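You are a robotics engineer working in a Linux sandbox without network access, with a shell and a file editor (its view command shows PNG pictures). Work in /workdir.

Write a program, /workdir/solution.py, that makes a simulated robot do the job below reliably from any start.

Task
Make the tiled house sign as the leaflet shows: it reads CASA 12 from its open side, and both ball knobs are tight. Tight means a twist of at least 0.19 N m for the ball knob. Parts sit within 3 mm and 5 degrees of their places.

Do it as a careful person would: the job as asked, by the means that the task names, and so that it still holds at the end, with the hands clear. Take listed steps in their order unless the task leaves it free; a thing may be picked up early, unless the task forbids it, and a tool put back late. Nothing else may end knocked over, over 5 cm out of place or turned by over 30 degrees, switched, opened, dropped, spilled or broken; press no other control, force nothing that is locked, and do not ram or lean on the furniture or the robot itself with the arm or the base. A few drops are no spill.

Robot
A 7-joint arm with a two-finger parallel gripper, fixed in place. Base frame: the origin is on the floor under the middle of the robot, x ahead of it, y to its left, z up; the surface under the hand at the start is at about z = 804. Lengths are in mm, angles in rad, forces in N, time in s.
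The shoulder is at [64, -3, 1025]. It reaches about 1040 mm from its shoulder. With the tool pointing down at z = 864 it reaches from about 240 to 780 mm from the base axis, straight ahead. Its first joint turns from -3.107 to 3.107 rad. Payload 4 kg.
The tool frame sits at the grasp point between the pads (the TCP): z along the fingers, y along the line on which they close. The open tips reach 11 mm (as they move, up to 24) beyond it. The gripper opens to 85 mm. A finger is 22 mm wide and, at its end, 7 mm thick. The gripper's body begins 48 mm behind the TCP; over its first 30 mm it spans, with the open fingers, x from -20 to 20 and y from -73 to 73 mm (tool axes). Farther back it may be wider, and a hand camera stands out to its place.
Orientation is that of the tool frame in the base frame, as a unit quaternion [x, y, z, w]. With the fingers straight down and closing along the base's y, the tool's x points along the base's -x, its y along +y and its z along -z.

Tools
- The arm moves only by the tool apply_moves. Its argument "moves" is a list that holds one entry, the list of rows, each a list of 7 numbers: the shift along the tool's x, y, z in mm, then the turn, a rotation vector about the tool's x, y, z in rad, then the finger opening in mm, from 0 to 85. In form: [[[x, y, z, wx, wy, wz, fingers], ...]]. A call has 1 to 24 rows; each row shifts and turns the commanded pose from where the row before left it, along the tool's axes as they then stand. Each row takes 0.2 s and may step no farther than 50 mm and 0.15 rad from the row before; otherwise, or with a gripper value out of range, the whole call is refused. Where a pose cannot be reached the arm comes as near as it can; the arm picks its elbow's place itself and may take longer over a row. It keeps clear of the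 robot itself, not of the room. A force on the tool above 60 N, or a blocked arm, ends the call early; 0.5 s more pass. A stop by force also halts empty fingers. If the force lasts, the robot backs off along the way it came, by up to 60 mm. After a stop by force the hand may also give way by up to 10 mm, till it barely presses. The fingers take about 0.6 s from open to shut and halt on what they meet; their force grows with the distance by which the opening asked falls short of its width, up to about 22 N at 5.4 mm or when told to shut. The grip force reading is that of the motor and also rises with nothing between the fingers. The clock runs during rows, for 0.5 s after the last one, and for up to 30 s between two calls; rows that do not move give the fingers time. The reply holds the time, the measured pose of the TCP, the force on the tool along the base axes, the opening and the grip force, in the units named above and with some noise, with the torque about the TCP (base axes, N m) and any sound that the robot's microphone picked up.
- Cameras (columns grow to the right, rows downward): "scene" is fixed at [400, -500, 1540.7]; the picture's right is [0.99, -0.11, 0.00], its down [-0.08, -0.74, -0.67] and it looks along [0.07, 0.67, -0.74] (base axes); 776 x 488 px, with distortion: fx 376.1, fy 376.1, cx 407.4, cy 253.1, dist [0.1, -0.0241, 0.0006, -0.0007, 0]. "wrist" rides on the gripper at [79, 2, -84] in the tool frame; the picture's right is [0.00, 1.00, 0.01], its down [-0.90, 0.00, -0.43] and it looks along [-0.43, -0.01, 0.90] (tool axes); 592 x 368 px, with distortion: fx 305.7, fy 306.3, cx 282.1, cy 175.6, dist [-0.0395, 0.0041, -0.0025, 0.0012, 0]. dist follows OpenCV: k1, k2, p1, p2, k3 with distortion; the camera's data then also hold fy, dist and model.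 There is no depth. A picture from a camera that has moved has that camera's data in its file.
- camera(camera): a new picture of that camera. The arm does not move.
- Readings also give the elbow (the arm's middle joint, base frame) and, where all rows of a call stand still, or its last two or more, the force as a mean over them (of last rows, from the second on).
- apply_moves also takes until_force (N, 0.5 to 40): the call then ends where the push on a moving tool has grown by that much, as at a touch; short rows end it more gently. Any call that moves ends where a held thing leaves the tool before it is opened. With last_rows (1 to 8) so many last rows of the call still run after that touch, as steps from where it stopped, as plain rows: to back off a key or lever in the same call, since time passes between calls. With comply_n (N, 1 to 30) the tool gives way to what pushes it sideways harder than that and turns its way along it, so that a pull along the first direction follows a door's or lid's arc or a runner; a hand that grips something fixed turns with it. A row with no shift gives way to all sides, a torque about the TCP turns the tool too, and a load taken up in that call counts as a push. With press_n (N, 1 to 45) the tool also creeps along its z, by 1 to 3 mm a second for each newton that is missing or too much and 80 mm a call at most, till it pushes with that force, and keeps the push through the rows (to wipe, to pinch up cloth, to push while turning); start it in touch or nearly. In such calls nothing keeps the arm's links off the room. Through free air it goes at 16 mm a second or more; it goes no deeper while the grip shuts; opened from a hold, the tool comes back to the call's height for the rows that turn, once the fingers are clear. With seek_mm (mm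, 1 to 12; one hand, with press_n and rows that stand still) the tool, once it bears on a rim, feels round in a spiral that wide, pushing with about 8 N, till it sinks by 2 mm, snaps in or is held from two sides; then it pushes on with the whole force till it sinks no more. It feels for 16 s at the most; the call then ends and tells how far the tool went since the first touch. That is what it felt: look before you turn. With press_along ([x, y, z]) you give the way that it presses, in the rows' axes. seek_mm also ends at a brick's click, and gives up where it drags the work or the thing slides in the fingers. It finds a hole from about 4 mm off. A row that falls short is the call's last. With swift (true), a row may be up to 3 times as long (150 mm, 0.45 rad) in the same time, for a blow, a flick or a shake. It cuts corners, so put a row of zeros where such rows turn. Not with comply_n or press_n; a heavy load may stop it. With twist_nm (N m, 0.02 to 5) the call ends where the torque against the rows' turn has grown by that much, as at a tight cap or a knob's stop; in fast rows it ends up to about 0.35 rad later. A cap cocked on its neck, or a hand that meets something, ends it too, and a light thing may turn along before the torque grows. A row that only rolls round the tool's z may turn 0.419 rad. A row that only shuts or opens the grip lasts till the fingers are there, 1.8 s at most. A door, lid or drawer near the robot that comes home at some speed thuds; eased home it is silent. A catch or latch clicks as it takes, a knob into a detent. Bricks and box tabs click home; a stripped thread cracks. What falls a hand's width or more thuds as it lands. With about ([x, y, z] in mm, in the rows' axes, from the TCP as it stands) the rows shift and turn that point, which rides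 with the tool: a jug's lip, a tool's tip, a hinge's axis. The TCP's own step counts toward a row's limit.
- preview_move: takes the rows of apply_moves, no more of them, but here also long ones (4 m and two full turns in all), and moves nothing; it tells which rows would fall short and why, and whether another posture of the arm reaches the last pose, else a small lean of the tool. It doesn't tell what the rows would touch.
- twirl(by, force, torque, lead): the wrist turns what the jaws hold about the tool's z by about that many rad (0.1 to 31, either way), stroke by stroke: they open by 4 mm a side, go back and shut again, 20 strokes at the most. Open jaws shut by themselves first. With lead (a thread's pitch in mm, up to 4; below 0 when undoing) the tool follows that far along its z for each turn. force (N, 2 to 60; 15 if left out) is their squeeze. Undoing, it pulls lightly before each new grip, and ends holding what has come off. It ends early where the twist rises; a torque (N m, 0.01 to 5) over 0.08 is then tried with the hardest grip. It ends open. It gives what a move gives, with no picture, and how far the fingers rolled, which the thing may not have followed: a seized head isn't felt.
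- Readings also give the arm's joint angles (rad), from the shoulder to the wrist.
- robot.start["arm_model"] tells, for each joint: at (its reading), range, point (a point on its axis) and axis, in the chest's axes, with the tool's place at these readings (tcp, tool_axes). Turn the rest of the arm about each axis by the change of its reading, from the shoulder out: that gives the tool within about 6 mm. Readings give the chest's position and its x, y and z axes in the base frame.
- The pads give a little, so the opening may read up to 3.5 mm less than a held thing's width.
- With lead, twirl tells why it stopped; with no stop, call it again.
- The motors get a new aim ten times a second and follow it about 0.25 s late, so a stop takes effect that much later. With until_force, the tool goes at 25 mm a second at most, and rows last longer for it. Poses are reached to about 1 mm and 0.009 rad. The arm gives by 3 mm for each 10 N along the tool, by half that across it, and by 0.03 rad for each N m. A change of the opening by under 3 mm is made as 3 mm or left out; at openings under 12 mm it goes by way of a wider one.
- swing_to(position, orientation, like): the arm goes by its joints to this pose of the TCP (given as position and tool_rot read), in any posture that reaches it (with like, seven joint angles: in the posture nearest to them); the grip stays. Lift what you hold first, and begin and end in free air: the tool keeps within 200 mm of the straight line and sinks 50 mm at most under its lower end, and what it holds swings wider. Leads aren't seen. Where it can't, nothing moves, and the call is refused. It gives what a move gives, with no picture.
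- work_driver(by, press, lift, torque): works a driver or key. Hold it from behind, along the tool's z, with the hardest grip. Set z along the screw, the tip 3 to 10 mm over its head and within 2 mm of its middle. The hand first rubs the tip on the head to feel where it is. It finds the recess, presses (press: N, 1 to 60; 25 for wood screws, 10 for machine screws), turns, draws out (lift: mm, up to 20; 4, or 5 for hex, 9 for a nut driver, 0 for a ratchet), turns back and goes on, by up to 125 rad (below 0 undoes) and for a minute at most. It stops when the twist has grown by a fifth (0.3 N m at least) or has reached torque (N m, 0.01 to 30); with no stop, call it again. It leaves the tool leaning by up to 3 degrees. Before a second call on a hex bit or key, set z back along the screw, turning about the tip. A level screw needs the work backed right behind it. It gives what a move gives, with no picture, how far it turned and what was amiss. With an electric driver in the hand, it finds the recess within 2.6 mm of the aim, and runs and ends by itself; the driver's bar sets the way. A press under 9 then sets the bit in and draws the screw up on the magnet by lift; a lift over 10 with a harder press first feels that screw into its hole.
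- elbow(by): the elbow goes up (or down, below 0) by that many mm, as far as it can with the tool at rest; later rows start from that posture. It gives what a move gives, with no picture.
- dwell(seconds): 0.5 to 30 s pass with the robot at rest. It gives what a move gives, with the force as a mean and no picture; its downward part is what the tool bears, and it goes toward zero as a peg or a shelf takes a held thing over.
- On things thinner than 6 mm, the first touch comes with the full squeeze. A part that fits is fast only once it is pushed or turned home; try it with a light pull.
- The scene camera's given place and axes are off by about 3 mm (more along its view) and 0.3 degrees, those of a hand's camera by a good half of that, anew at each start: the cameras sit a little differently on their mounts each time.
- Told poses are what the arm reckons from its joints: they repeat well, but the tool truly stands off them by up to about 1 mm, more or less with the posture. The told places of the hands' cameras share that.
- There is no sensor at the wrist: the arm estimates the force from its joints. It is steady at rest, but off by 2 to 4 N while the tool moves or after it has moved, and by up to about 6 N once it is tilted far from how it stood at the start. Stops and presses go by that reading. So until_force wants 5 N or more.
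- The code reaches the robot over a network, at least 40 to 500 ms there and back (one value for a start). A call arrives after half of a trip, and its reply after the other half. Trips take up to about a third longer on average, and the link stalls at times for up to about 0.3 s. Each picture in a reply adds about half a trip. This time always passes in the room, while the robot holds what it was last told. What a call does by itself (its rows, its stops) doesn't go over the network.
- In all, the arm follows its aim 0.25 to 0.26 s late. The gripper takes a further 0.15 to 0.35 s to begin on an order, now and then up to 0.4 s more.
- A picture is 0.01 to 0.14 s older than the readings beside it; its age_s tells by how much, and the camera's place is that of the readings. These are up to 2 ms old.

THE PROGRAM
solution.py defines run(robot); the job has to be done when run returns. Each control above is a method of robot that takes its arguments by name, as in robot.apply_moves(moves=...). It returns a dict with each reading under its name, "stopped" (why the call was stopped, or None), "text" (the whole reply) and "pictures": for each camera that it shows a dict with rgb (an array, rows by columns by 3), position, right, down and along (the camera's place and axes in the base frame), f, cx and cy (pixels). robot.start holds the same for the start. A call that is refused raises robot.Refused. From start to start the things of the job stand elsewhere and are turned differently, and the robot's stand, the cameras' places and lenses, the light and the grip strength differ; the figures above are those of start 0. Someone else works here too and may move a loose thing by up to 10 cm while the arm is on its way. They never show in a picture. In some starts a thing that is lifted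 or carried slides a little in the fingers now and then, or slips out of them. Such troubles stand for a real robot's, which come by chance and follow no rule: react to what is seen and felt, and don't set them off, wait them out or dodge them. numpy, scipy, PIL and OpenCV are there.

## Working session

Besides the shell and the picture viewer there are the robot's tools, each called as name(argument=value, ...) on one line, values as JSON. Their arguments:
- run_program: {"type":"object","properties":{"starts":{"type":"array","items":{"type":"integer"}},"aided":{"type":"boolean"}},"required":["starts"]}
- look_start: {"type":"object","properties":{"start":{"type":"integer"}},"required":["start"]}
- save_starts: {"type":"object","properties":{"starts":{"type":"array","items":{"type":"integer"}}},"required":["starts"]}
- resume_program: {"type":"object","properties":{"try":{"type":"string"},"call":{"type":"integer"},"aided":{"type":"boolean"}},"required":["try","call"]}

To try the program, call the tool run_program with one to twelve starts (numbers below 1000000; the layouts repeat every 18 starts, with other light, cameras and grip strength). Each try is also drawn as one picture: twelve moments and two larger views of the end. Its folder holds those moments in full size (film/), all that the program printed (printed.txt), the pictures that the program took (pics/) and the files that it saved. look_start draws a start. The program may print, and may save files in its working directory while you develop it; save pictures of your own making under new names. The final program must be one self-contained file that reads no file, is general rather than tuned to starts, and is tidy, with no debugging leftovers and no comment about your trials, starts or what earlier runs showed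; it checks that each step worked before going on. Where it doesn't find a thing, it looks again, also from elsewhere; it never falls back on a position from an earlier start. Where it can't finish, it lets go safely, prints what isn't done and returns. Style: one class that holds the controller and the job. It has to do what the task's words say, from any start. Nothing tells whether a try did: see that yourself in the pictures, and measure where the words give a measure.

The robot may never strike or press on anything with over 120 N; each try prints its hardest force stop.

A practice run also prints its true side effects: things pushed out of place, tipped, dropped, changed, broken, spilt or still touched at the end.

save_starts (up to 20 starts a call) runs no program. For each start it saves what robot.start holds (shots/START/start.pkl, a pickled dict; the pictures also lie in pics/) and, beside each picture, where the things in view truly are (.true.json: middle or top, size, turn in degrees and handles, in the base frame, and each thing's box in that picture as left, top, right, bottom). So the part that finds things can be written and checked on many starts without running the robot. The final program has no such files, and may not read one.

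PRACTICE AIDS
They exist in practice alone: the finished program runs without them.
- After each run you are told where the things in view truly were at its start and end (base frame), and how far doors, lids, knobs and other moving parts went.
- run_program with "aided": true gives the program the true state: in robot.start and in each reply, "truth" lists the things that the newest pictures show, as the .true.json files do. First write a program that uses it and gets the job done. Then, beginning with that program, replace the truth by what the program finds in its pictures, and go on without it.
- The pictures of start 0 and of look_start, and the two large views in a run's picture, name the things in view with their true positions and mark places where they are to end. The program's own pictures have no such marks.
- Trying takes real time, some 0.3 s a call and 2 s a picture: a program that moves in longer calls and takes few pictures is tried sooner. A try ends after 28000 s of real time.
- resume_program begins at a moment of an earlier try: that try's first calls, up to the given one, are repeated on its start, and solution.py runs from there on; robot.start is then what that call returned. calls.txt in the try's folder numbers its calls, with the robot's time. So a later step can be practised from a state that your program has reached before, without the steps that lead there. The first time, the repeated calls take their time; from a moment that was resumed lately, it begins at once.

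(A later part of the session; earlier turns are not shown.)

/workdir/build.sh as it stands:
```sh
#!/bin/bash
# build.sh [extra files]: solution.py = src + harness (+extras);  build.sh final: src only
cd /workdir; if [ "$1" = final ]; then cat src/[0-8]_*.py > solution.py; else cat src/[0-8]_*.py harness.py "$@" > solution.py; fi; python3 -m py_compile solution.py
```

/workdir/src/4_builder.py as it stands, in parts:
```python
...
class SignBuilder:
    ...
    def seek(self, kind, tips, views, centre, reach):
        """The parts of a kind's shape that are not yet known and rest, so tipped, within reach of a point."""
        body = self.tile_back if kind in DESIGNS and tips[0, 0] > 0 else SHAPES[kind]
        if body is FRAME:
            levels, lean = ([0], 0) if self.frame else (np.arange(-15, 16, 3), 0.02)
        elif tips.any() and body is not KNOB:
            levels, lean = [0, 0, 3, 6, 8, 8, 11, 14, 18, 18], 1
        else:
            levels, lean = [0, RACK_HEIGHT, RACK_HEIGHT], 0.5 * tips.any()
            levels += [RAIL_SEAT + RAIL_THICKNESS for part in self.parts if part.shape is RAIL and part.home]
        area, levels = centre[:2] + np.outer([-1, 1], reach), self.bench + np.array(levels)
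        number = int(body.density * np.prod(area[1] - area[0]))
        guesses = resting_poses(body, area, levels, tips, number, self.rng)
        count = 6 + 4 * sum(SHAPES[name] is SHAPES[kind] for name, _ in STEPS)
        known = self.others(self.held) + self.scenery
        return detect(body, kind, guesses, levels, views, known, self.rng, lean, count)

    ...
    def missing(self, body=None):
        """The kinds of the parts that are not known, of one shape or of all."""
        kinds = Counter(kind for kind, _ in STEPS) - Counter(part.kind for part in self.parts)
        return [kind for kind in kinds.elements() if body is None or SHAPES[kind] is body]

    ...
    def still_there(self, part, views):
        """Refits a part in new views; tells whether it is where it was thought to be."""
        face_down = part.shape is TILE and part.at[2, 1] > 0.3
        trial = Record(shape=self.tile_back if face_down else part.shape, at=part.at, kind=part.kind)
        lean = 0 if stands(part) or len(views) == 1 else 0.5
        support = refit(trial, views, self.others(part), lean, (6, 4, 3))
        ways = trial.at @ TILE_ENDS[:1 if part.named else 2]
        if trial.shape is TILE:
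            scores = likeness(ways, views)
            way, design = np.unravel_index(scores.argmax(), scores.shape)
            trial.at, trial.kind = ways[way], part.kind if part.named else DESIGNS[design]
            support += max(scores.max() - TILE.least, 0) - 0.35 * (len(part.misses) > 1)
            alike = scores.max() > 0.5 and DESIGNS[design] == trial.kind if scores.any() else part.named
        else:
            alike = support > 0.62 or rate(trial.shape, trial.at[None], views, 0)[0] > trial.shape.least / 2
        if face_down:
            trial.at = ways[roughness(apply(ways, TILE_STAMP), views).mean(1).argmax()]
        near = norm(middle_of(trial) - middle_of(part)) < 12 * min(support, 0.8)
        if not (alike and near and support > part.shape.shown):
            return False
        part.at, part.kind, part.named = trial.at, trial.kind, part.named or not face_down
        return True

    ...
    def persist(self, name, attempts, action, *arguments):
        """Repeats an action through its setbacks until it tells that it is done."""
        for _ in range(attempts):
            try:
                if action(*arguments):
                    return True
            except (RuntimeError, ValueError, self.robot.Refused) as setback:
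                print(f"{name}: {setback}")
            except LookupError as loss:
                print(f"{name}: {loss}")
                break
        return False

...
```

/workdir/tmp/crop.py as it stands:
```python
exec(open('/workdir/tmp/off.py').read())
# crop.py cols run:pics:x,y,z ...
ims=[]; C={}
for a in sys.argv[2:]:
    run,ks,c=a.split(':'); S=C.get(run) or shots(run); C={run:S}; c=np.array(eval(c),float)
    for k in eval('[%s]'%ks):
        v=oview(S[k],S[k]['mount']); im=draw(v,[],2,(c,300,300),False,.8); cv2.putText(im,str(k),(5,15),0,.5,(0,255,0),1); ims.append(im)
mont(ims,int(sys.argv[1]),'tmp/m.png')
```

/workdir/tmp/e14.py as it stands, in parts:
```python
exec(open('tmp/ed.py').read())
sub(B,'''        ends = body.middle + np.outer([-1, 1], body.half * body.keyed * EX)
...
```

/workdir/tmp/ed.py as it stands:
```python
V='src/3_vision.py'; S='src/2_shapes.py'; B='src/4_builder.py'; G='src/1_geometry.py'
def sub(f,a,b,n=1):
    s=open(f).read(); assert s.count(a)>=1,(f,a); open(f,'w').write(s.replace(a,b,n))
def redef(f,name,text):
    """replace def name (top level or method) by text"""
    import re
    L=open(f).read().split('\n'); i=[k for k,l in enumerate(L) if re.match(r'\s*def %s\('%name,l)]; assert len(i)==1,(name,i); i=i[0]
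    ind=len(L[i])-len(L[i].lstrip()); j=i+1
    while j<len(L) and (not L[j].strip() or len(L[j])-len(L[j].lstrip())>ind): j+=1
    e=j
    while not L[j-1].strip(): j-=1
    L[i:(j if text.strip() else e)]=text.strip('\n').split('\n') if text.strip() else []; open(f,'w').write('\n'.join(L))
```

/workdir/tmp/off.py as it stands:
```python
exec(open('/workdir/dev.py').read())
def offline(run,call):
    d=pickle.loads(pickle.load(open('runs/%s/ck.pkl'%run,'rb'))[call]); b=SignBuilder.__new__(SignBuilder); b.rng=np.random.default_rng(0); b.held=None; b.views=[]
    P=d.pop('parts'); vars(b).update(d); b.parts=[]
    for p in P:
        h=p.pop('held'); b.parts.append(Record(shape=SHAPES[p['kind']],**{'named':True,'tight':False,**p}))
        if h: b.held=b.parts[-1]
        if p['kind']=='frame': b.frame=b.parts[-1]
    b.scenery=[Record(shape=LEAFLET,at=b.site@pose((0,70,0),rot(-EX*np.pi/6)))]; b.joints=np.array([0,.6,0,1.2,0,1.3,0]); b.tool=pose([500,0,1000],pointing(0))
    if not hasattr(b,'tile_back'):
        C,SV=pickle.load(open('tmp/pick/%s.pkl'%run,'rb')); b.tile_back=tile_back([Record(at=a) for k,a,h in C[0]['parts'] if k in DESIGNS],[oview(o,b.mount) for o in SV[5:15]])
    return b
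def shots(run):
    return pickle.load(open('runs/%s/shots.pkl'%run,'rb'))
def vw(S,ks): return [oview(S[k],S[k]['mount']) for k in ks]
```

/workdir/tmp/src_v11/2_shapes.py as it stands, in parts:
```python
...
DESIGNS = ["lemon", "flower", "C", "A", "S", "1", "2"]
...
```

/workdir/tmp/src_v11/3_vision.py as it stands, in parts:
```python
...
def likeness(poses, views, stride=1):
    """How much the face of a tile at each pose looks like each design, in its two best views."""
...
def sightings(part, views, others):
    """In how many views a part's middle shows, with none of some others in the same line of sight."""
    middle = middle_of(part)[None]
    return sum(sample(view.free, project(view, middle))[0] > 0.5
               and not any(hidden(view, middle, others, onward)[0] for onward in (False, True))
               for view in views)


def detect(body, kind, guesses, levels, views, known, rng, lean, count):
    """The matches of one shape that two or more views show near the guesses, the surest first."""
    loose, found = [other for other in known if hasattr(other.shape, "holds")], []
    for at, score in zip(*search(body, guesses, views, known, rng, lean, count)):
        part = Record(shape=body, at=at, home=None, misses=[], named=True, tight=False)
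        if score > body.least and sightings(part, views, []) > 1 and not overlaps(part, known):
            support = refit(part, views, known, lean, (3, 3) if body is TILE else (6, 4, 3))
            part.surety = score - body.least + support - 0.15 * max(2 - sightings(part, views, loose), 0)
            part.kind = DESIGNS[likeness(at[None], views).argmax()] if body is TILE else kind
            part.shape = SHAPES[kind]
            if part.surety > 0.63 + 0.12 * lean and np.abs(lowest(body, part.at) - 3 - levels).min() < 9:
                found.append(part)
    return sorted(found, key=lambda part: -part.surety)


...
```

run_program(starts=[36,37,41,43,45,51], aided=true)

```text
start 36: the program ran to its end; ended at 2017 s after 818 calls; force stops 0; side effects: none; picture: runs/036_start36/film.png
truly, at the start (base frame, mm): sign frame middle [596.0, 167.0, 854.0], turned -83.0 degrees; letter s tile middle [443.0, 562.0, 850.0], turned 113.0 degrees; lemon tile middle [593.0, -281.0, 850.0], turned -80.0 degrees; number one tile middle [569.0, -159.0, 850.0], turned -80.0 degrees; letter a tile middle [614.0, -233.0, 850.0], turned -85.0 degrees; flower tile middle [519.0, 510.0, 850.0], turned -81.0 degrees; pillar middle [333.0, 508.0, 850.0], turned -15.0 degrees; letter a tile middle [413.0, 511.0, 850.0], turned 104.0 degrees; number two tile middle [483.0, 566.0, 850.0], turned -99.0 degrees; lemon tile middle [495.0, 439.0, 850.0], turned 96.0 degrees; letter c tile middle [499.0, -178.0, 850.0], turned 107.0 degrees; pillar middle [443.0, -210.0, 850.0], turned -154.0 degrees; top rail middle [416.0, 124.0, 839.0], turned 96.0 degrees; ball knob middle [402.0, 425.0, 825.0], turned 51.0 degrees; ball knob middle [432.0, -171.0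, 825.0], turned -72.0 degrees; rail rest middle [431.0, 132.0, 813.0], turned -95.0 degrees
truly, at the end (base frame, mm): sign frame middle [595.0, 168.0, 854.0], turned -83.0 degrees; letter s tile middle [591.0, 207.0, 848.0], turned -83.0 degrees; lemon tile middle [614.0, 13.0, 848.0], turned -83.0 degrees; number one tile middle [605.0, 91.0, 848.0], turned -83.0 degrees; letter a tile middle [595.0, 169.0, 848.0], turned -83.0 degrees; flower tile middle [601.0, 129.0, 848.0], turned 97.0 degrees; pillar middle [571.0, 362.0, 848.0], turned 71.0 degrees; letter a tile middle [586.0, 245.0, 848.0], turned -83.0 degrees; number two tile middle [610.0, 52.0, 848.0], turned -83.0 degrees; lemon tile middle [577.0, 323.0, 848.0], turned -83.0 degrees; letter c tile middle [581.0, 284.0, 848.0], turned -83.0 degrees; pillar middle [620.0, -26.0, 848.0], turned -66.0 degrees; top rail middle [596.0, 168.0, 908.0], turned 97.0 degrees; ball knob middle [571.0, 363.0, 911.0], turned 11.0 degrees; ball knob middle [620.0, -26.0, 911.0], turned -158.0 degrees; sign leaflet middle [759.0, 146.0, 937.0], turned -84.0 degrees
truly, parts that move: calculator four key slides from 0 (shut) to 2 (open) mm: -0 at the start, -0 to -0 on the way, -0 at the end
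DROP S x1; DROP flower x1; SHIFT x1; DROP lemon x1; lemon: it did not go in x1

start 37: the program ran to its end; ended at 2437 s after 981 calls; force stops 0; side effects: none; picture: runs/036_start37/film.png
truly, at the start (base frame, mm): sign frame middle [662.0, 38.0, 859.0], turned -97.0 degrees; letter s tile middle [589.0, 355.0, 854.0], turned -74.0 degrees; lemon tile middle [596.0, -287.0, 854.0], turned 109.0 degrees; number one tile middle [494.0, -269.0, 854.0], turned 117.0 degrees; letter a tile middle [680.0, 369.0, 854.0], turned -73.0 degrees; flower tile middle [580.0, -241.0, 854.0], turned -76.0 degrees; pillar middle [486.0, 356.0, 855.0], turned 159.0 degrees; letter a tile middle [645.0, -354.0, 854.0], turned -76.0 degrees; number two tile middle [684.0, 313.0, 854.0], turned 107.0 degrees; lemon tile middle [583.0, 416.0, 854.0], turned 105.0 degrees; letter c tile middle [648.0, 440.0, 854.0], turned -73.0 degrees; pillar middle [443.0, -319.0, 855.0], turned 93.0 degrees; top rail middle [520.0, -14.0, 843.0], turned -120.0 degrees; ball knob middle [645.0, 285.0, 829.0], turned 54.0 degrees; ball knob middle [563.0, -322.0, 829.0], turned -170.0 degrees
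truly, at the end (base frame, mm): sign frame middle [662.0, 38.0, 859.0], turned -97.0 degrees; letter s tile middle [666.0, 77.0, 852.0], turned -97.0 degrees; lemon tile middle [643.0, -117.0, 852.0], turned -97.0 degrees; number one tile middle [652.0, -39.0, 852.0], turned -97.0 degrees; letter a tile middle [671.0, 115.0, 852.0], turned -97.0 degrees; flower tile middle [657.0, -1.0, 852.0], turned -97.0 degrees; pillar middle [685.0, 233.0, 853.0], turned -180.0 degrees; letter a tile middle [662.0, 38.0, 852.0], turned -97.0 degrees; number two tile middle [684.0, 313.0, 854.0], turned 104.0 degrees; lemon tile middle [680.0, 193.0, 852.0], turned -97.0 degrees; letter c tile middle [675.0, 154.0, 852.0], turned -97.0 degrees; pillar middle [639.0, -157.0, 853.0], turned 89.0 degrees; top rail middle [661.0, 39.0, 912.0], turned -97.0 degrees; ball knob middle [685.0, 233.0, 915.0], turned -14.0 degrees; ball knob middle [638.0, -156.0, 915.0], turned -32.0 degrees; right tile rack middle [536.0, -316.0, 824.0], turned -75.0 degrees
SHIFT x1; lemon: it did not go in x1; DROP 2 x1; 2: the tile that was turned up x1; 2: it is nowhere to be seen x1; FAILED 2 x1; DROP rail x1; DROP knob x1; knob: the fingers did not get  x7

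start 41: the program ran to its end; ended at 1916 s after 907 calls; force stops 0; side effects: none; picture: runs/036_start41/film.png
truly, at the start (base frame, mm): sign frame middle [656.0, 0.0, 844.0], turned -89.0 degrees; letter s tile middle [593.0, -393.0, 839.0], turned 80.0 degrees; lemon tile middle [515.0, -257.0, 839.0], turned 81.0 degrees; number one tile middle [604.0, 320.0, 839.0], turned 73.0 degrees; letter a tile middle [596.0, -321.0, 839.0], turned 72.0 degrees; flower tile middle [609.0, -256.0, 839.0], turned 86.0 degrees; pillar middle [475.0, 417.0, 840.0], turned 15.0 degrees; letter a tile middle [531.0, 404.0, 839.0], turned -103.0 degrees; number two tile middle [562.0, 455.0, 839.0], turned 80.0 degrees; lemon tile middle [617.0, 456.0, 839.0], turned 66.0 degrees; letter c tile middle [606.0, 377.0, 839.0], turned 92.0 degrees; pillar middle [478.0, -259.0, 840.0], turned -128.0 degrees; top rail middle [460.0, 21.0, 815.0], turned -80.0 degrees; ball knob middle [453.0, 334.0, 814.0], turned 1.0 degrees; ball knob middle [567.0, -452.0, 806.0], turned -97.0 degrees; rail rest middle [541.0, 76.0, 803.0], turned -87.0 degrees
truly, at the end (base frame, mm): sign frame middle [656.0, 0.0, 844.0], turned -89.0 degrees; letter s tile middle [655.0, 39.0, 837.0], turned -89.0 degrees; lemon tile middle [659.0, -156.0, 837.0], turned -89.0 degrees; number one tile middle [657.0, -78.0, 837.0], turned -89.0 degrees; letter a tile middle [656.0, 0.0, 837.0], turned -89.0 degrees; flower tile middle [657.0, -39.0, 837.0], turned -89.0 degrees; pillar middle [651.0, 196.0, 838.0], turned 13.0 degrees; letter a tile middle [654.0, 78.0, 837.0], turned -89.0 degrees; number two tile middle [658.0, -117.0, 837.0], turned -89.0 degrees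; lemon tile middle [652.0, 155.0, 837.0], turned -89.0 degrees; letter c tile middle [654.0, 117.0, 837.0], turned -89.0 degrees; pillar middle [659.0, -196.0, 838.0], turned -136.0 degrees; top rail middle [655.0, -1.0, 897.0], turned -89.0 degrees; ball knob middle [652.0, 196.0, 900.0], turned -112.0 degrees; ball knob middle [659.0, -196.0, 900.0], turned 5.0 degrees; right tile rack middle [536.0, -325.0, 809.0], turned -94.0 degrees
truly, parts that move: calculator clear key slides from 0 (shut) to 2 (open) mm: -0 at the start, -0 to -0 on the way, -0 at the end
SHIFT x1; DROP A x1; A: it did not go in x1; DROP pillar x1; DROP rail x1; DROP knob x1; knob: the part slipped out of  x2; knob: it is no longer where it x2

start 43: the program ran to its end; ended at 1670 s after 841 calls; force stops 0; side effects: none; picture: runs/036_start43/film.png
truly, at the start (base frame, mm): sign frame middle [622.0, -11.0, 848.0], turned -89.0 degrees; letter s tile middle [464.0, 390.0, 843.0], turned -92.0 degrees; lemon tile middle [628.0, -404.0, 843.0], turned -90.0 degrees; number one tile middle [628.0, -281.0, 843.0], turned -99.0 degrees; letter a tile middle [600.0, -345.0, 843.0], turned 78.0 degrees; flower tile middle [468.0, 340.0, 843.0], turned 66.0 degrees; pillar middle [406.0, 357.0, 844.0], turned -117.0 degrees; letter a tile middle [573.0, 298.0, 843.0], turned -98.0 degrees; number two tile middle [533.0, -287.0, 843.0], turned -89.0 degrees; lemon tile middle [551.0, 360.0, 843.0], turned -94.0 degrees; letter c tile middle [566.0, 242.0, 843.0], turned -96.0 degrees; pillar middle [447.0, -302.0, 844.0], turned 5.0 degrees; top rail middle [423.0, -14.0, 837.0], turned 100.0 degrees; ball knob middle [446.0, 243.0, 818.0], turned -45.0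 degrees; ball knob middle [439.0, -428.0, 818.0], turned -159.0 degrees; rail rest middle [432.0, -30.0, 807.0], turned -85.0 degrees
truly, at the end (base frame, mm): sign frame middle [621.0, -11.0, 848.0], turned -90.0 degrees; letter s tile middle [620.0, 27.0, 841.0], turned -90.0 degrees; lemon tile middle [622.0, -167.0, 841.0], turned -90.0 degrees; number one tile middle [621.0, -89.0, 841.0], turned -89.0 degrees; letter a tile middle [620.0, -11.0, 841.0], turned -90.0 degrees; flower tile middle [621.0, -50.0, 841.0], turned -89.0 degrees; pillar middle [618.0, 185.0, 842.0], turned -152.0 degrees; letter a tile middle [620.0, 67.0, 841.0], turned -90.0 degrees; number two tile middle [622.0, -129.0, 841.0], turned -90.0 degrees; lemon tile middle [620.0, 145.0, 841.0], turned -90.0 degrees; letter c tile middle [619.0, 106.0, 841.0], turned -90.0 degrees; pillar middle [622.0, -208.0, 842.0], turned 58.0 degrees; top rail middle [620.0, -12.0, 901.0], turned 90.0 degrees; ball knob middle [619.0, 185.0, 904.0], turned -43.0 degrees; ball knob middle [622.0, -207.0, 904.0], turned -178.0 degrees; right tile rack middle [537.0, -355.0, 813.0], turned -89.0 degrees
truly, parts that move: calculator clear key slides from 0 (shut) to 2 (open) mm: -0 at the start, -0 to -0 on the way, -0 at the end
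DROP C x1; DROP lemon x1; SHIFT x1; pillar: the frame is nowhere t x2; pillar: it did not go in x1; rail: the frame is nowhere to  x1

start 45: the program ran to its end; ended at 2016 s after 921 calls; force stops 0; side effects: none; picture: runs/036_start45/film.png
truly, at the start (base frame, mm): sign frame middle [605.0, 122.0, 858.0], turned -83.0 degrees; letter s tile middle [475.0, 465.0, 853.0], turned -70.0 degrees; lemon tile middle [617.0, -240.0, 853.0], turned -81.0 degrees; number one tile middle [631.0, -295.0, 853.0], turned -94.0 degrees; letter a tile middle [544.0, 428.0, 853.0], turned 125.0 degrees; flower tile middle [626.0, -153.0, 853.0], turned -105.0 degrees; pillar middle [363.0, 444.0, 854.0], turned -161.0 degrees; letter a tile middle [546.0, -158.0, 853.0], turned 80.0 degrees; number two tile middle [541.0, 483.0, 853.0], turned -69.0 degrees; lemon tile middle [459.0, 515.0, 853.0], turned -75.0 degrees; letter c tile middle [503.0, 535.0, 853.0], turned 114.0 degrees; pillar middle [480.0, -162.0, 854.0], turned 174.0 degrees; top rail middle [466.0, 106.0, 843.0], turned 108.0 degrees; ball knob middle [443.0, -190.0, 822.0], turned -116.0 degrees; rail rest middle [483.0, 88.0, 817.0], turned -59.0 degrees; sign leaflet middle [755.0, 128.0, 940.0], turned -83.0 degrees
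truly, at the end (base frame, mm): sign frame middle [605.0, 122.0, 858.0], turned -83.0 degrees; letter s tile middle [600.0, 161.0, 851.0], turned -83.0 degrees; lemon tile middle [624.0, -33.0, 851.0], turned -83.0 degrees; number one tile middle [614.0, 44.0, 851.0], turned -83.0 degrees; letter a tile middle [595.0, 200.0, 851.0], turned -83.0 degrees; flower tile middle [609.0, 83.0, 851.0], turned -83.0 degrees; pillar middle [582.0, 316.0, 852.0], turned 180.0 degrees; letter a tile middle [605.0, 122.0, 851.0], turned -83.0 degrees; number two tile middle [619.0, 6.0, 851.0], turned -83.0 degrees; lemon tile middle [586.0, 277.0, 851.0], turned -83.0 degrees; letter c tile middle [591.0, 238.0, 851.0], turned -83.0 degrees; pillar middle [629.0, -72.0, 852.0], turned -122.0 degrees; top rail middle [604.0, 122.0, 911.0], turned 97.0 degrees; ball knob middle [581.0, 316.0, 914.0], turned 73.0 degrees; ball knob middle [629.0, -73.0, 914.0], turned -9.0 degrees; right tile rack middle [556.0, -224.0, 823.0], turned -94.0 degrees
truly, parts that move: calculator one key slides from 0 (shut) to 2 (open) mm: -0 at the start, -0 to -0 on the way, -0 at the end; calculator clear key slides from 0 (shut) to 2 (open) mm: -0 at the start, -0 to -0 on the way, -0 at the end
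SHIFT x1; lemon: it did not go in x1; DROP C x1; DROP A x1; DROP 2 x1; DROP pillar x1; DROP knob x1; knob: it is no longer where it x3; knob: it is not under the hand x2

start 51: the program ran to its end; ended at 1816 s after 866 calls; force stops 0; side effects: none; picture: runs/036_start51/film.png
truly, at the start (base frame, mm): sign frame middle [543.0, 83.0, 840.0], turned -88.0 degrees; letter s tile middle [544.0, -245.0, 836.0], turned 87.0 degrees; lemon tile middle [427.0, -202.0, 836.0], turned 88.0 degrees; number one tile middle [527.0, 429.0, 836.0], turned -102.0 degrees; letter a tile middle [456.0, 508.0, 836.0], turned 94.0 degrees; flower tile middle [438.0, 444.0, 836.0], turned 74.0 degrees; pillar middle [411.0, 483.0, 836.0], turned 168.0 degrees; letter a tile middle [521.0, 350.0, 836.0], turned -102.0 degrees; number two tile middle [523.0, -312.0, 836.0], turned 99.0 degrees; lemon tile middle [549.0, 479.0, 836.0], turned 78.0 degrees; letter c tile middle [522.0, -179.0, 836.0], turned 97.0 degrees; pillar middle [369.0, -250.0, 836.0], turned -29.0 degrees; top rail middle [407.0, 59.0, 829.0], turned 79.0 degrees; ball knob middle [352.0, 322.0, 803.0], turned 39.0 degrees; ball knob middle [478.0, -173.0, 811.0], turned 52.0 degrees; right tile rack middle [451.0, -255.0, 805.0], turned -83.0 degrees
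truly, at the end (base frame, mm): sign frame middle [544.0, 83.0, 840.0], turned -88.0 degrees; letter s tile middle [543.0, 122.0, 834.0], turned -88.0 degrees; lemon tile middle [548.0, -73.0, 834.0], turned -88.0 degrees; number one tile middle [546.0, 5.0, 834.0], turned -88.0 degrees; letter a tile middle [544.0, 84.0, 834.0], turned -88.0 degrees; flower tile middle [545.0, 45.0, 834.0], turned -88.0 degrees; pillar middle [540.0, 279.0, 834.0], turned 104.0 degrees; letter a tile middle [542.0, 161.0, 834.0], turned -88.0 degrees; number two tile middle [547.0, -34.0, 834.0], turned -88.0 degrees; lemon tile middle [540.0, 239.0, 834.0], turned -88.0 degrees; letter c tile middle [541.0, 200.0, 834.0], turned -88.0 degrees; pillar middle [549.0, -113.0, 834.0], turned -67.0 degrees; top rail middle [544.0, 82.0, 894.0], turned 92.0 degrees; ball knob middle [539.0, 279.0, 897.0], turned -9.0 degrees; ball knob middle [549.0, -113.0, 897.0], turned 100.0 degrees; right tile rack middle [451.0, -255.0, 805.0], turned -83.0 degrees
truly, parts that move: calculator seven key slides from 0 (shut) to 2 (open) mm: -0 at the start, -0 to -0 on the way, -0 at the end
SHIFT x1; lemon: it did not go in x1; DROP A x2; A: the part slipped out of the x2; A: it is no longer where it wa x2; DROP pillar x2; pillar: the part slipped out o x2; pillar: it is no longer where  x2; DROP rail x1
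```

```bash
cd /workdir && python3 tmp/story.py 036_start36 'work_on flower' 6 220; echo; python3 tmp/story.py 036_start37 'work_on 2' 6 300; echo; python3 tmp/story.py 036_start37 'work_on knob' 14 120; echo;  grep -A1 "SHIFT\|still_there frame\|seek frame" runs/036_start43/log.txt | grep "^SHIFT\|fit frame\|< seek" | cut -c1-100
```

```text
 p46. findT 519,509,811 t0 plan((1.3),16,t0) p47. insert DROP !PRINT DROP flower !ped out of the fingers
 {flower 517,569,830 t90} p48. Sflower,(1.02),[519,532,829],90 findF !no longer where it was
 p52. findT 514,606,829 t89 plan((4.5),16,t40) p54. set_down
 p55. findT 481,31,804 t0 plan((1.4),16,t0) p56. insert {pillar 337,508,850 t0} p57.
 {flower 601,129,848 t180} p59. findT 600,128,809 t0

 p57. findT 683,313,815 t0 plan((1.8),16,t15) p58. insert DROP !PRINT DROP 2 !ped out of the fingers
 p59. S2,(0.83),[682,313,809],0 S2,(0.89),[670,312,817],11 findF !no longer where it was
 p63. findT 684,313,891 t6 !rned up is another one
 p65. ! is nowhere to be seen !PRINT FAILED 2

 p134. findT 629,296,827 t86 plan((5.4),16,t14) p136. set_down DROP !PRINT DROP knob !ped out of the fingers
 {ball knob 730,249,821 t90} p137. Sknob,(1.07),[718,234,820],89 findF !no longer where it was
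 p141. findT 717,234,819 t88 plan((21.1),16,t15) p143. !did not get hold of it
 p144. findT 717,234,820 t88 plan((33.8),16,t15) p146. !did not get hold of it
 p147. findT 717,235,820 t87 plan((22.6),16,t16) p149. !did not get hold of it
 p150. findT 717,235,819 t86 plan((17.6),16,t5) p152. !did not get hold of it
 p153. findT 717,234,819 t86 plan((19.1),16,t5) p155. !did not get hold of it
 p156. findT 717,235,819 t86 plan((24.3),16,t5) p158. !did not get hold of it
 p159. findT 717,234,819 t87 plan((42.2),16,t16) p161. !did not get hold of it
 p162. findT 717,235,820 t87 plan((34.7),16,t16) p164. set_down
 {ball knob 539,188,821 t90} p165. findT 547,170,820 t85 plan((3.6),16,t20) p167. set_down
 {ball knob 678,184,915 t0} p168. findT 677,183,896 t2 plan((0.7),16,t2) p170. insert {ball knob 563,-322,829 t90} p171.
 {ball knob 685,232,915 t0} p173. findT 684,232,896 t0
 p175. findT 566,-340,827 t86 plan((3.7),16,t21) p177. set_down

< seek 10.1s [('frame', np.float64(0.88), [621.0, -13.0, 799.0], 0), ('frame', np.float64(0.86), [62
SHIFT -95 1 0
    fit frame 0.42 [-0.26 -0.74 -0.1 ] [ 0.1 -0.1 -0.6]
< seek 5.6s []
    fit frame 0.40 [-0.35  0.98 -0.04] [ 0.  -0.1 -0.4]
< seek 5.5s []
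    fit frame 0.40 [-0.7   1.16 -0.08] [ 0.  -0.1  0.9]
< seek 5.0s [('frame', np.float64(0.89), [621.0, -11.0, 797.0], 0), ('frame', np.float64(0.8), [620.
    fit frame 0.83 [ 0.17 -0.08  0.32] [-0.  -1.5  0.3]
    fit frame 0.66 [-0.94 -0.24  0.91] [ 0.4 -0.8 -4.9]
< seek 6.4s []
```

```bash
cd /workdir && python3 tmp/crop.py 4 036_start36:52,53:517,569,830 036_start36:55:481,31,842 036_start36:59:601,129,848 036_start37:63,64:684,313,854 036_start37:141,143:730,249,821 >/dev/null; awk '/PIC 55$/{f=1} f{print} /PIC 60$/{exit}' runs/036_start36/log.txt | grep "fit \|^< find\|^< still" | cut -c1-110; grep -A4 "PIC 6[046]$" runs/036_start37/log.txt | grep "fit\|^<" | cut -c1-120
```

```text
    fit tile 0.82 [-0.58 -0.21 -0.01] [ 0.1 -0.1 -8.1]
< still_there 0.0s True
< find 0.2s True [481.21  31.57 804.04] tilt 0.0 in frame [ 120.12 -130.4    -0.01]
    fit tile 0.79 [-0.33 -0.23 -0.  ] [ 0.  -0.1  6.8]
< still_there 0.0s True
    fit tile 0.81 [ 0.13  0.3  -0.24] [ 0.  -0.2 -3.1]
    fit tile 0.85 [0.   0.31 0.  ] [ 2.2 -0.  -0.9]
    fit tile 0.84 [-0.    0.31 -0.  ] [ 2.2  0.  -0.9]
    fit frame 0.70 [-0.4  -0.15 -0.02] [ 0.  -0.   0.9]
    fit tile 0.86 [ 0.44 -0.07 -0.09] [-0.   0.   3.2]
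    fit tile 0.86 [ 0.22  0.3  -0.09] [-0.  0.  4.]
    fit tile 0.85 [ 0.44 -0.07 -0.09] [-0.   0.   2.8]
< still_there 0.0s True
< find 0.2s True [600.82 128.49 809.95] tilt 0.0 in frame [38.73  0.28  5.9 ]
    fit tile 0.32 [ 0.26 -0.55 -0.31] [ 42.3  18.5 -28.8]
< still_there 0.0s False
    fit tile 0.52 [ 3.01 -0.15 -0.33] [ -1.1 -77.7  23.7]
< still_there 0.0s True
< find 0.3s True [684.25 313.3  891.2 ] tilt 6.4 in frame [-276.16  -10.52   82.53]
```

View /workdir/tmp/m.png

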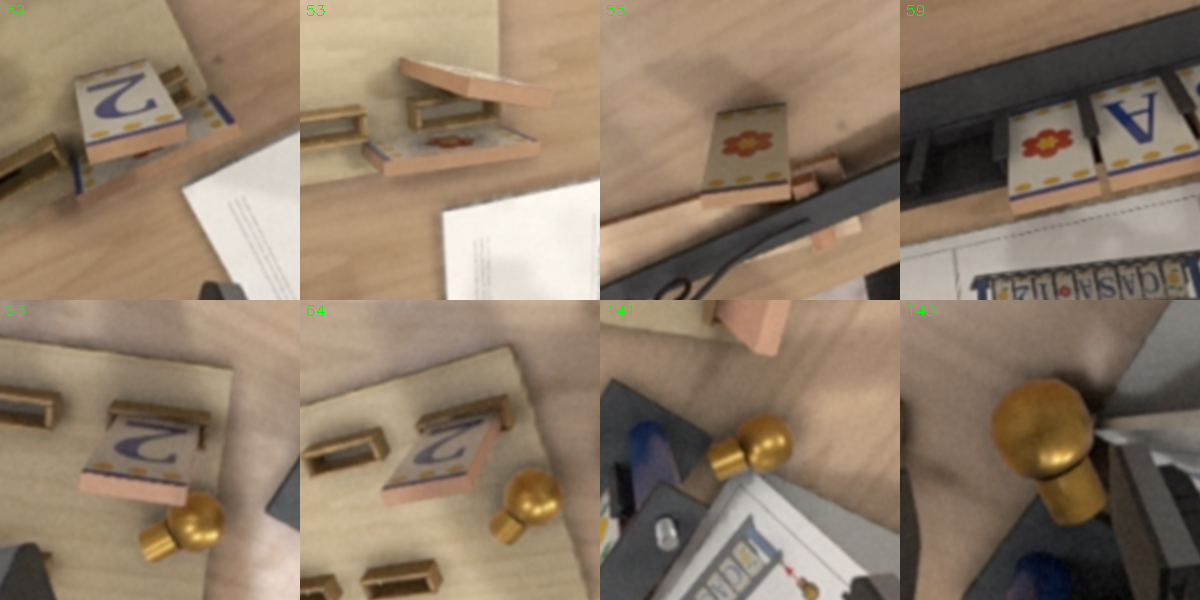

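```bash
cd /workdir && python3 tmp/crop.py 4 036_start36:48,49,50,51:517,569,830 >/dev/null; cat > tmp/e15.py <<'EOF'
exec(open('tmp/ed.py').read())
sub(B,'''            scores = likeness(ways, views)
''','''            scores = likeness(ways, views) * (part.named | np.isin(DESIGNS, [part.kind, *self.missing()]))
''')
sub(B,'''        number = int(body.density * np.prod(area[1] - area[0]))
''','''        number = max(int(body.density * np.prod(area[1] - area[0])), 20000)
''')
sub(V,'''            part.surety = score - body.least + support - 0.15 * max(2 - sightings(part, views, loose), 0)
''','''            doubt = 0.12 * lean + 0.15 * max(2 - sightings(part, views, loose), 0)
            part.surety = score - body.least + support - doubt
''')
sub(V,"if part.surety > 0.63 + 0.12 * lean and","if part.surety > 0.63 and")
EOF
python3 tmp/e15.py; ./build.sh && python3 tmp/smoke.py 13 job
```

```text
The sign is finished. x1
```

View /workdir/tmp/m.png

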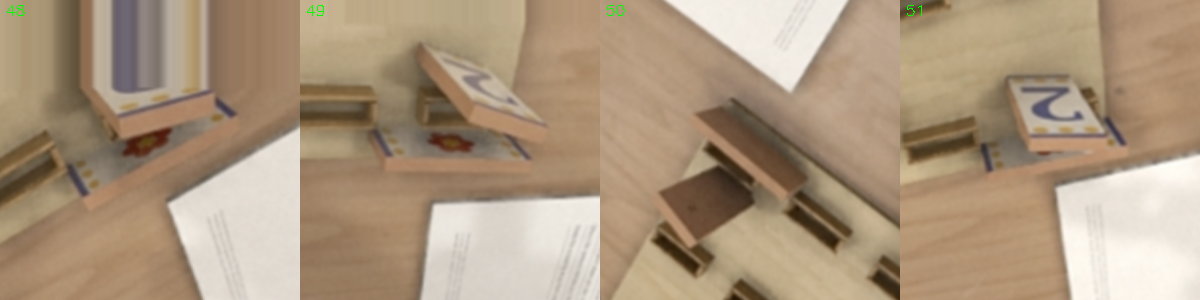

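```bash
cd /workdir && grep -c "20000)$" src/4_builder.py; python3 - <<'EOF'
exec(open('/workdir/tmp/ed.py').read())
sub(B,"except (RuntimeError, ValueError, self.robot.Refused) as setback:","except (RuntimeError, ValueError, cv2.error, self.robot.Refused) as setback:")
EOF
./build.sh final && python3 tmp/smoke.py 13 job && rm -rf tmp/src_v12 && cp -r src tmp/src_v12 && wc -l solution.py && awk 'length>110{print FNR": "length}' solution.py; grep -n "open(\|pickle\|truth\|^class \|print(" solution.py; grep -n -i "#.*\(trial\|start [0-9]\|run \)" solution.py; md5sum solution.py
```

```text
1
The sign is finished.
1499 solution.py
799:class SignBuilder:
1483:                print(f"{name}: {setback}")
1485:                print(f"{name}: {loss}")
1495:        print("Not done: " + ", ".join(kind for kind, _ in steps) if steps else "The sign is finished.")
788:STRETCH = 13         # poses that are run through before the elbow is checked
fd4132e68abc1dc391739642833203bc  solution.py
```

run_program(starts=[40417,52883,61205,73390,88124,90763])

```text
start 40417: the program ran to its end; ended at 1393 s after 667 calls; force stops 0; side effects: none; picture: runs/037_start40417/film.png
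truly, at the start (base frame, mm): sign frame middle [622.0, -11.0, 848.0], turned -89.0 degrees; letter s tile middle [464.0, 390.0, 843.0], turned -92.0 degrees; lemon tile middle [628.0, -404.0, 843.0], turned -90.0 degrees; number one tile middle [628.0, -281.0, 843.0], turned -99.0 degrees; letter a tile middle [600.0, -345.0, 843.0], turned 78.0 degrees; flower tile middle [468.0, 340.0, 843.0], turned 66.0 degrees; pillar middle [406.0, 357.0, 844.0], turned -117.0 degrees; letter a tile middle [573.0, 298.0, 843.0], turned -98.0 degrees; number two tile middle [533.0, -287.0, 843.0], turned -89.0 degrees; lemon tile middle [551.0, 360.0, 843.0], turned -94.0 degrees; letter c tile middle [566.0, 242.0, 843.0], turned -96.0 degrees; pillar middle [447.0, -302.0, 844.0], turned 5.0 degrees; top rail middle [423.0, -14.0, 837.0], turned 100.0 degrees; ball knob middle [446.0, 243.0, 818.0], turned -45.0 degrees; ball knob middle [439.0, -428.0, 818.0], turned -159.0 degrees; rail rest middle [432.0, -30.0, 807.0], turned -85.0 degrees
truly, at the end (base frame, mm): sign frame middle [621.0, -11.0, 848.0], turned -89.0 degrees; letter s tile middle [620.0, 28.0, 841.0], turned -89.0 degrees; lemon tile middle [622.0, -167.0, 841.0], turned -89.0 degrees; number one tile middle [622.0, -89.0, 841.0], turned -89.0 degrees; letter a tile middle [621.0, -11.0, 841.0], turned -89.0 degrees; flower tile middle [621.0, -50.0, 841.0], turned -89.0 degrees; pillar middle [619.0, 184.0, 842.0], turned -112.0 degrees; letter a tile middle [620.0, 67.0, 841.0], turned -89.0 degrees; number two tile middle [622.0, -128.0, 841.0], turned -89.0 degrees; lemon tile middle [619.0, 145.0, 841.0], turned -89.0 degrees; letter c tile middle [620.0, 106.0, 841.0], turned -89.0 degrees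; pillar middle [623.0, -207.0, 842.0], turned 90.0 degrees; top rail middle [620.0, -12.0, 901.0], turned 91.0 degrees; ball knob middle [619.0, 185.0, 904.0], turned -29.0 degrees; ball knob middle [623.0, -207.0, 904.0], turned -79.0 degrees; right tile rack middle [535.0, -353.0, 813.0], turned -89.0 degrees
The sign is finished.

start 52883: the program ran to its end; ended at 1413 s after 655 calls; force stops 0; side effects: none; picture: runs/037_start52883/film.png
truly, at the start (base frame, mm): sign frame middle [607.0, 53.0, 859.0], turned -97.0 degrees; letter s tile middle [556.0, 414.0, 855.0], turned 102.0 degrees; lemon tile middle [519.0, -324.0, 855.0], turned 81.0 degrees; number one tile middle [566.0, -263.0, 855.0], turned -107.0 degrees; letter a tile middle [558.0, 485.0, 855.0], turned 83.0 degrees; flower tile middle [634.0, 431.0, 855.0], turned -78.0 degrees; pillar middle [461.0, 451.0, 856.0], turned 27.0 degrees; letter a tile middle [620.0, 496.0, 855.0], turned -77.0 degrees; number two tile middle [511.0, -389.0, 855.0], turned 83.0 degrees; lemon tile middle [503.0, -237.0, 855.0], turned -103.0 degrees; letter c tile middle [632.0, 360.0, 855.0], turned 89.0 degrees; pillar middle [416.0, -257.0, 856.0], turned -30.0 degrees; top rail middle [441.0, 89.0, 838.0], turned 103.0 degrees; ball knob middle [517.0, 397.0, 830.0], turned 142.0 degrees; ball knob middle [594.0, -336.0, 821.0], turned -61.0 degrees; rail rest middle [461.0, 74.0, 818.0], turned -106.0 degrees
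truly, at the end (base frame, mm): sign frame middle [607.0, 53.0, 859.0], turned -97.0 degrees; letter s tile middle [612.0, 92.0, 853.0], turned -97.0 degrees; lemon tile middle [588.0, -101.0, 853.0], turned -97.0 degrees; number one tile middle [597.0, -24.0, 853.0], turned -97.0 degrees; letter a tile middle [617.0, 131.0, 853.0], turned -97.0 degrees; flower tile middle [602.0, 15.0, 853.0], turned -97.0 degrees; pillar middle [632.0, 248.0, 854.0], turned 86.0 degrees; letter a tile middle [607.0, 53.0, 853.0], turned -97.0 degrees; number two tile middle [593.0, -62.0, 853.0], turned -97.0 degrees; lemon tile middle [626.0, 208.0, 853.0], turned -97.0 degrees; letter c tile middle [622.0, 169.0, 853.0], turned -97.0 degrees; pillar middle [583.0, -141.0, 854.0], turned 33.0 degrees; top rail middle [607.0, 54.0, 913.0], turned 83.0 degrees; ball knob middle [631.0, 248.0, 916.0], turned 100.0 degrees; ball knob middle [583.0, -141.0, 916.0], turned -69.0 degrees; sign leaflet middle [759.0, 25.0, 942.0], turned -97.0 degrees
truly, parts that move: calculator four key slides from 0 (shut) to 2 (open) mm: -0 at the start, -0 to -0 on the way, -0 at the end
The sign is finished.

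start 61205: the program ran to its end; ended at 1333 s after 648 calls; force stops 0; side effects: none; picture: runs/037_start61205/film.png
truly, at the start (base frame, mm): sign frame middle [656.0, 0.0, 844.0], turned -89.0 degrees; letter s tile middle [593.0, -393.0, 839.0], turned 80.0 degrees; lemon tile middle [515.0, -257.0, 839.0], turned 81.0 degrees; number one tile middle [604.0, 320.0, 839.0], turned 73.0 degrees; letter a tile middle [596.0, -321.0, 839.0], turned 72.0 degrees; flower tile middle [609.0, -256.0, 839.0], turned 86.0 degrees; pillar middle [475.0, 417.0, 840.0], turned 15.0 degrees; letter a tile middle [531.0, 404.0, 839.0], turned -103.0 degrees; number two tile middle [562.0, 455.0, 839.0], turned 80.0 degrees; lemon tile middle [617.0, 456.0, 839.0], turned 66.0 degrees; letter c tile middle [606.0, 377.0, 839.0], turned 92.0 degrees; pillar middle [478.0, -259.0, 840.0], turned -128.0 degrees; top rail middle [460.0, 21.0, 815.0], turned -80.0 degrees; ball knob middle [453.0, 334.0, 814.0], turned 1.0 degrees; ball knob middle [567.0, -452.0, 806.0], turned -97.0 degrees; rail rest middle [541.0, 76.0, 803.0], turned -87.0 degrees
truly, at the end (base frame, mm): sign frame middle [656.0, 0.0, 844.0], turned -89.0 degrees; letter s tile middle [655.0, 39.0, 837.0], turned -89.0 degrees; lemon tile middle [658.0, -156.0, 837.0], turned -89.0 degrees; number one tile middle [657.0, -78.0, 837.0], turned -89.0 degrees; letter a tile middle [655.0, 0.0, 837.0], turned -89.0 degrees; flower tile middle [657.0, -39.0, 837.0], turned -89.0 degrees; pillar middle [652.0, 196.0, 838.0], turned -80.0 degrees; letter a tile middle [654.0, 78.0, 837.0], turned -89.0 degrees; number two tile middle [658.0, -117.0, 837.0], turned -89.0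 degrees; lemon tile middle [653.0, 156.0, 837.0], turned -89.0 degrees; letter c tile middle [654.0, 117.0, 837.0], turned -89.0 degrees; pillar middle [660.0, -196.0, 838.0], turned -146.0 degrees; top rail middle [655.0, 0.0, 897.0], turned -89.0 degrees; ball knob middle [652.0, 196.0, 900.0], turned -69.0 degrees; ball knob middle [659.0, -196.0, 900.0], turned -49.0 degrees; right tile rack middle [536.0, -325.0, 809.0], turned -94.0 degrees
knob: it is not under the hand
knob: it is no longer where it was
The sign is finished.

start 73390: the program ran to its end; ended at 1409 s after 646 calls; force stops 0; side effects: none; picture: runs/037_start73390/film.png
truly, at the start (base frame, mm): sign frame middle [600.0, 156.0, 852.0], turned -84.0 degrees; letter s tile middle [525.0, 499.0, 847.0], turned -69.0 degrees; lemon tile middle [600.0, -174.0, 847.0], turned -69.0 degrees; number one tile middle [470.0, -129.0, 847.0], turned 108.0 degrees; letter a tile middle [438.0, 533.0, 847.0], turned 94.0 degrees; flower tile middle [578.0, -99.0, 847.0], turned 109.0 degrees; pillar middle [403.0, 475.0, 848.0], turned -101.0 degrees; letter a tile middle [539.0, 429.0, 847.0], turned -74.0 degrees; number two tile middle [590.0, -247.0, 847.0], turned -77.0 degrees; lemon tile middle [513.0, 559.0, 847.0], turned -71.0 degrees; letter c tile middle [466.0, 473.0, 847.0], turned -80.0 degrees; pillar middle [408.0, -199.0, 848.0], turned -134.0 degrees; top rail middle [460.0, 129.0, 836.0], turned -91.0 degrees; ball knob middle [406.0, 372.0, 822.0], turned 59.0 degrees; ball knob middle [446.0, -287.0, 822.0], turned -179.0 degrees; right tile rack middle [509.0, -195.0, 817.0], turned -74.0 degrees
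truly, at the end (base frame, mm): sign frame middle [598.0, 155.0, 852.0], turned -85.0 degrees; letter s tile middle [595.0, 194.0, 845.0], turned -85.0 degrees; lemon tile middle [613.0, 0.0, 845.0], turned -85.0 degrees; number one tile middle [605.0, 78.0, 845.0], turned -85.0 degrees; letter a tile middle [599.0, 155.0, 845.0], turned -85.0 degrees; flower tile middle [602.0, 116.0, 845.0], turned -85.0 degrees; pillar middle [580.0, 350.0, 846.0], turned -119.0 degrees; letter a tile middle [591.0, 233.0, 845.0], turned -85.0 degrees; number two tile middle [609.0, 39.0, 845.0], turned -85.0 degrees; lemon tile middle [584.0, 311.0, 845.0], turned -85.0 degrees; letter c tile middle [588.0, 272.0, 845.0], turned -85.0 degrees; pillar middle [616.0, -40.0, 846.0], turned -59.0 degrees; top rail middle [598.0, 154.0, 905.0], turned -85.0 degrees; ball knob middle [580.0, 350.0, 908.0], turned -9.0 degrees; ball knob middle [616.0, -40.0, 908.0], turned 0.0 degrees; sign leaflet middle [743.0, 159.0, 934.0], turned -84.0 degrees
The sign is finished.

start 88124: the program ran to its end; ended at 1348 s after 667 calls; force stops 0; side effects: none; picture: runs/037_start88124/film.png
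truly, at the start (base frame, mm): sign frame middle [532.0, -64.0, 844.0], turned -91.0 degrees; letter s tile middle [499.0, -421.0, 839.0], turned -90.0 degrees; lemon tile middle [542.0, 282.0, 839.0], turned 85.0 degrees; number one tile middle [412.0, -332.0, 839.0], turned -106.0 degrees; letter a tile middle [425.0, 413.0, 839.0], turned 96.0 degrees; flower tile middle [528.0, -463.0, 839.0], turned -84.0 degrees; pillar middle [347.0, 358.0, 840.0], turned -135.0 degrees; letter a tile middle [544.0, 336.0, 839.0], turned 110.0 degrees; number two tile middle [495.0, -354.0, 839.0], turned -109.0 degrees; lemon tile middle [520.0, 408.0, 839.0], turned 95.0 degrees; letter c tile middle [429.0, 355.0, 839.0], turned 87.0 degrees; pillar middle [345.0, -359.0, 840.0], turned -83.0 degrees; top rail middle [370.0, -66.0, 833.0], turned 95.0 degrees; ball knob middle [467.0, 228.0, 807.0], turned 127.0 degrees; ball knob middle [352.0, -485.0, 815.0], turned 79.0 degrees; left tile rack middle [444.0, 338.0, 809.0], turned -87.0 degrees
truly, at the end (base frame, mm): sign frame middle [533.0, -64.0, 844.0], turned -91.0 degrees; letter s tile middle [534.0, -25.0, 837.0], turned -91.0 degrees; lemon tile middle [536.0, 92.0, 837.0], turned -91.0 degrees; number one tile middle [531.0, -143.0, 837.0], turned -91.0 degrees; letter a tile middle [533.0, -64.0, 837.0], turned -91.0 degrees; flower tile middle [532.0, -103.0, 837.0], turned -91.0 degrees; pillar middle [537.0, 132.0, 838.0], turned -174.0 degrees; letter a tile middle [535.0, 14.0, 837.0], turned -91.0 degrees; number two tile middle [530.0, -181.0, 837.0], turned -91.0 degrees; lemon tile middle [529.0, -220.0, 837.0], turned -91.0 degrees; letter c tile middle [535.0, 52.0, 837.0], turned -91.0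 degrees; pillar middle [528.0, -260.0, 838.0], turned -21.0 degrees; top rail middle [532.0, -64.0, 897.0], turned 89.0 degrees; ball knob middle [537.0, 132.0, 900.0], turned 76.0 degrees; ball knob middle [528.0, -260.0, 900.0], turned -48.0 degrees; sign leaflet middle [690.0, -66.0, 927.0], turned -94.0 degrees
truly, parts that move: calculator four key slides from 0 (shut) to 2 (open) mm: -0 at the start, -0 to -0 on the way, -0 at the end
knob: the fingers did not get hold of it
knob: the fingers did not get hold of it
The sign is finished.

start 90763: the program ran to its end; ended at 1354 s after 659 calls; force stops 0; side effects: none; picture: runs/037_start90763/film.png
truly, at the start (base frame, mm): sign frame middle [622.0, -10.0, 848.0], turned -89.0 degrees; letter s tile middle [463.0, 390.0, 843.0], turned -92.0 degrees; lemon tile middle [628.0, -404.0, 843.0], turned -90.0 degrees; number one tile middle [628.0, -280.0, 843.0], turned -99.0 degrees; letter a tile middle [600.0, -345.0, 843.0], turned 78.0 degrees; flower tile middle [468.0, 341.0, 843.0], turned 66.0 degrees; pillar middle [406.0, 357.0, 844.0], turned -117.0 degrees; letter a tile middle [573.0, 299.0, 843.0], turned -98.0 degrees; number two tile middle [533.0, -287.0, 843.0], turned -89.0 degrees; lemon tile middle [551.0, 360.0, 843.0], turned -94.0 degrees; letter c tile middle [566.0, 243.0, 843.0], turned -96.0 degrees; pillar middle [448.0, -301.0, 844.0], turned 5.0 degrees; top rail middle [423.0, -14.0, 837.0], turned 100.0 degrees; ball knob middle [446.0, 243.0, 818.0], turned -45.0 degrees; ball knob middle [439.0, -428.0, 818.0], turned -159.0 degrees; left tile rack middle [482.0, 320.0, 813.0], turned -97.0 degrees
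truly, at the end (base frame, mm): sign frame middle [622.0, -10.0, 848.0], turned -89.0 degrees; letter s tile middle [621.0, 29.0, 841.0], turned -89.0 degrees; lemon tile middle [624.0, -166.0, 841.0], turned -89.0 degrees; number one tile middle [623.0, -88.0, 841.0], turned -89.0 degrees; letter a tile middle [622.0, -10.0, 841.0], turned -89.0 degrees; flower tile middle [622.0, -49.0, 841.0], turned -89.0 degrees; pillar middle [619.0, 186.0, 842.0], turned -106.0 degrees; letter a tile middle [621.0, 68.0, 841.0], turned -89.0 degrees; number two tile middle [623.0, -127.0, 841.0], turned -89.0 degrees; lemon tile middle [620.0, 146.0, 841.0], turned -89.0 degrees; letter c tile middle [620.0, 107.0, 841.0], turned -89.0 degrees; pillar middle [624.0, -206.0, 842.0], turned 82.0 degrees; top rail middle [622.0, -10.0, 901.0], turned 91.0 degrees; ball knob middle [619.0, 186.0, 904.0], turned -46.0 degrees; ball knob middle [624.0, -206.0, 904.0], turned -27.0 degrees; right tile rack middle [535.0, -353.0, 813.0], turned -89.0 degrees
The sign is finished.
```

```bash
cd /workdir && md5sum solution.py && wc -l solution.py
```

```text
fd4132e68abc1dc391739642833203bc  solution.py
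1499 solution.py
```

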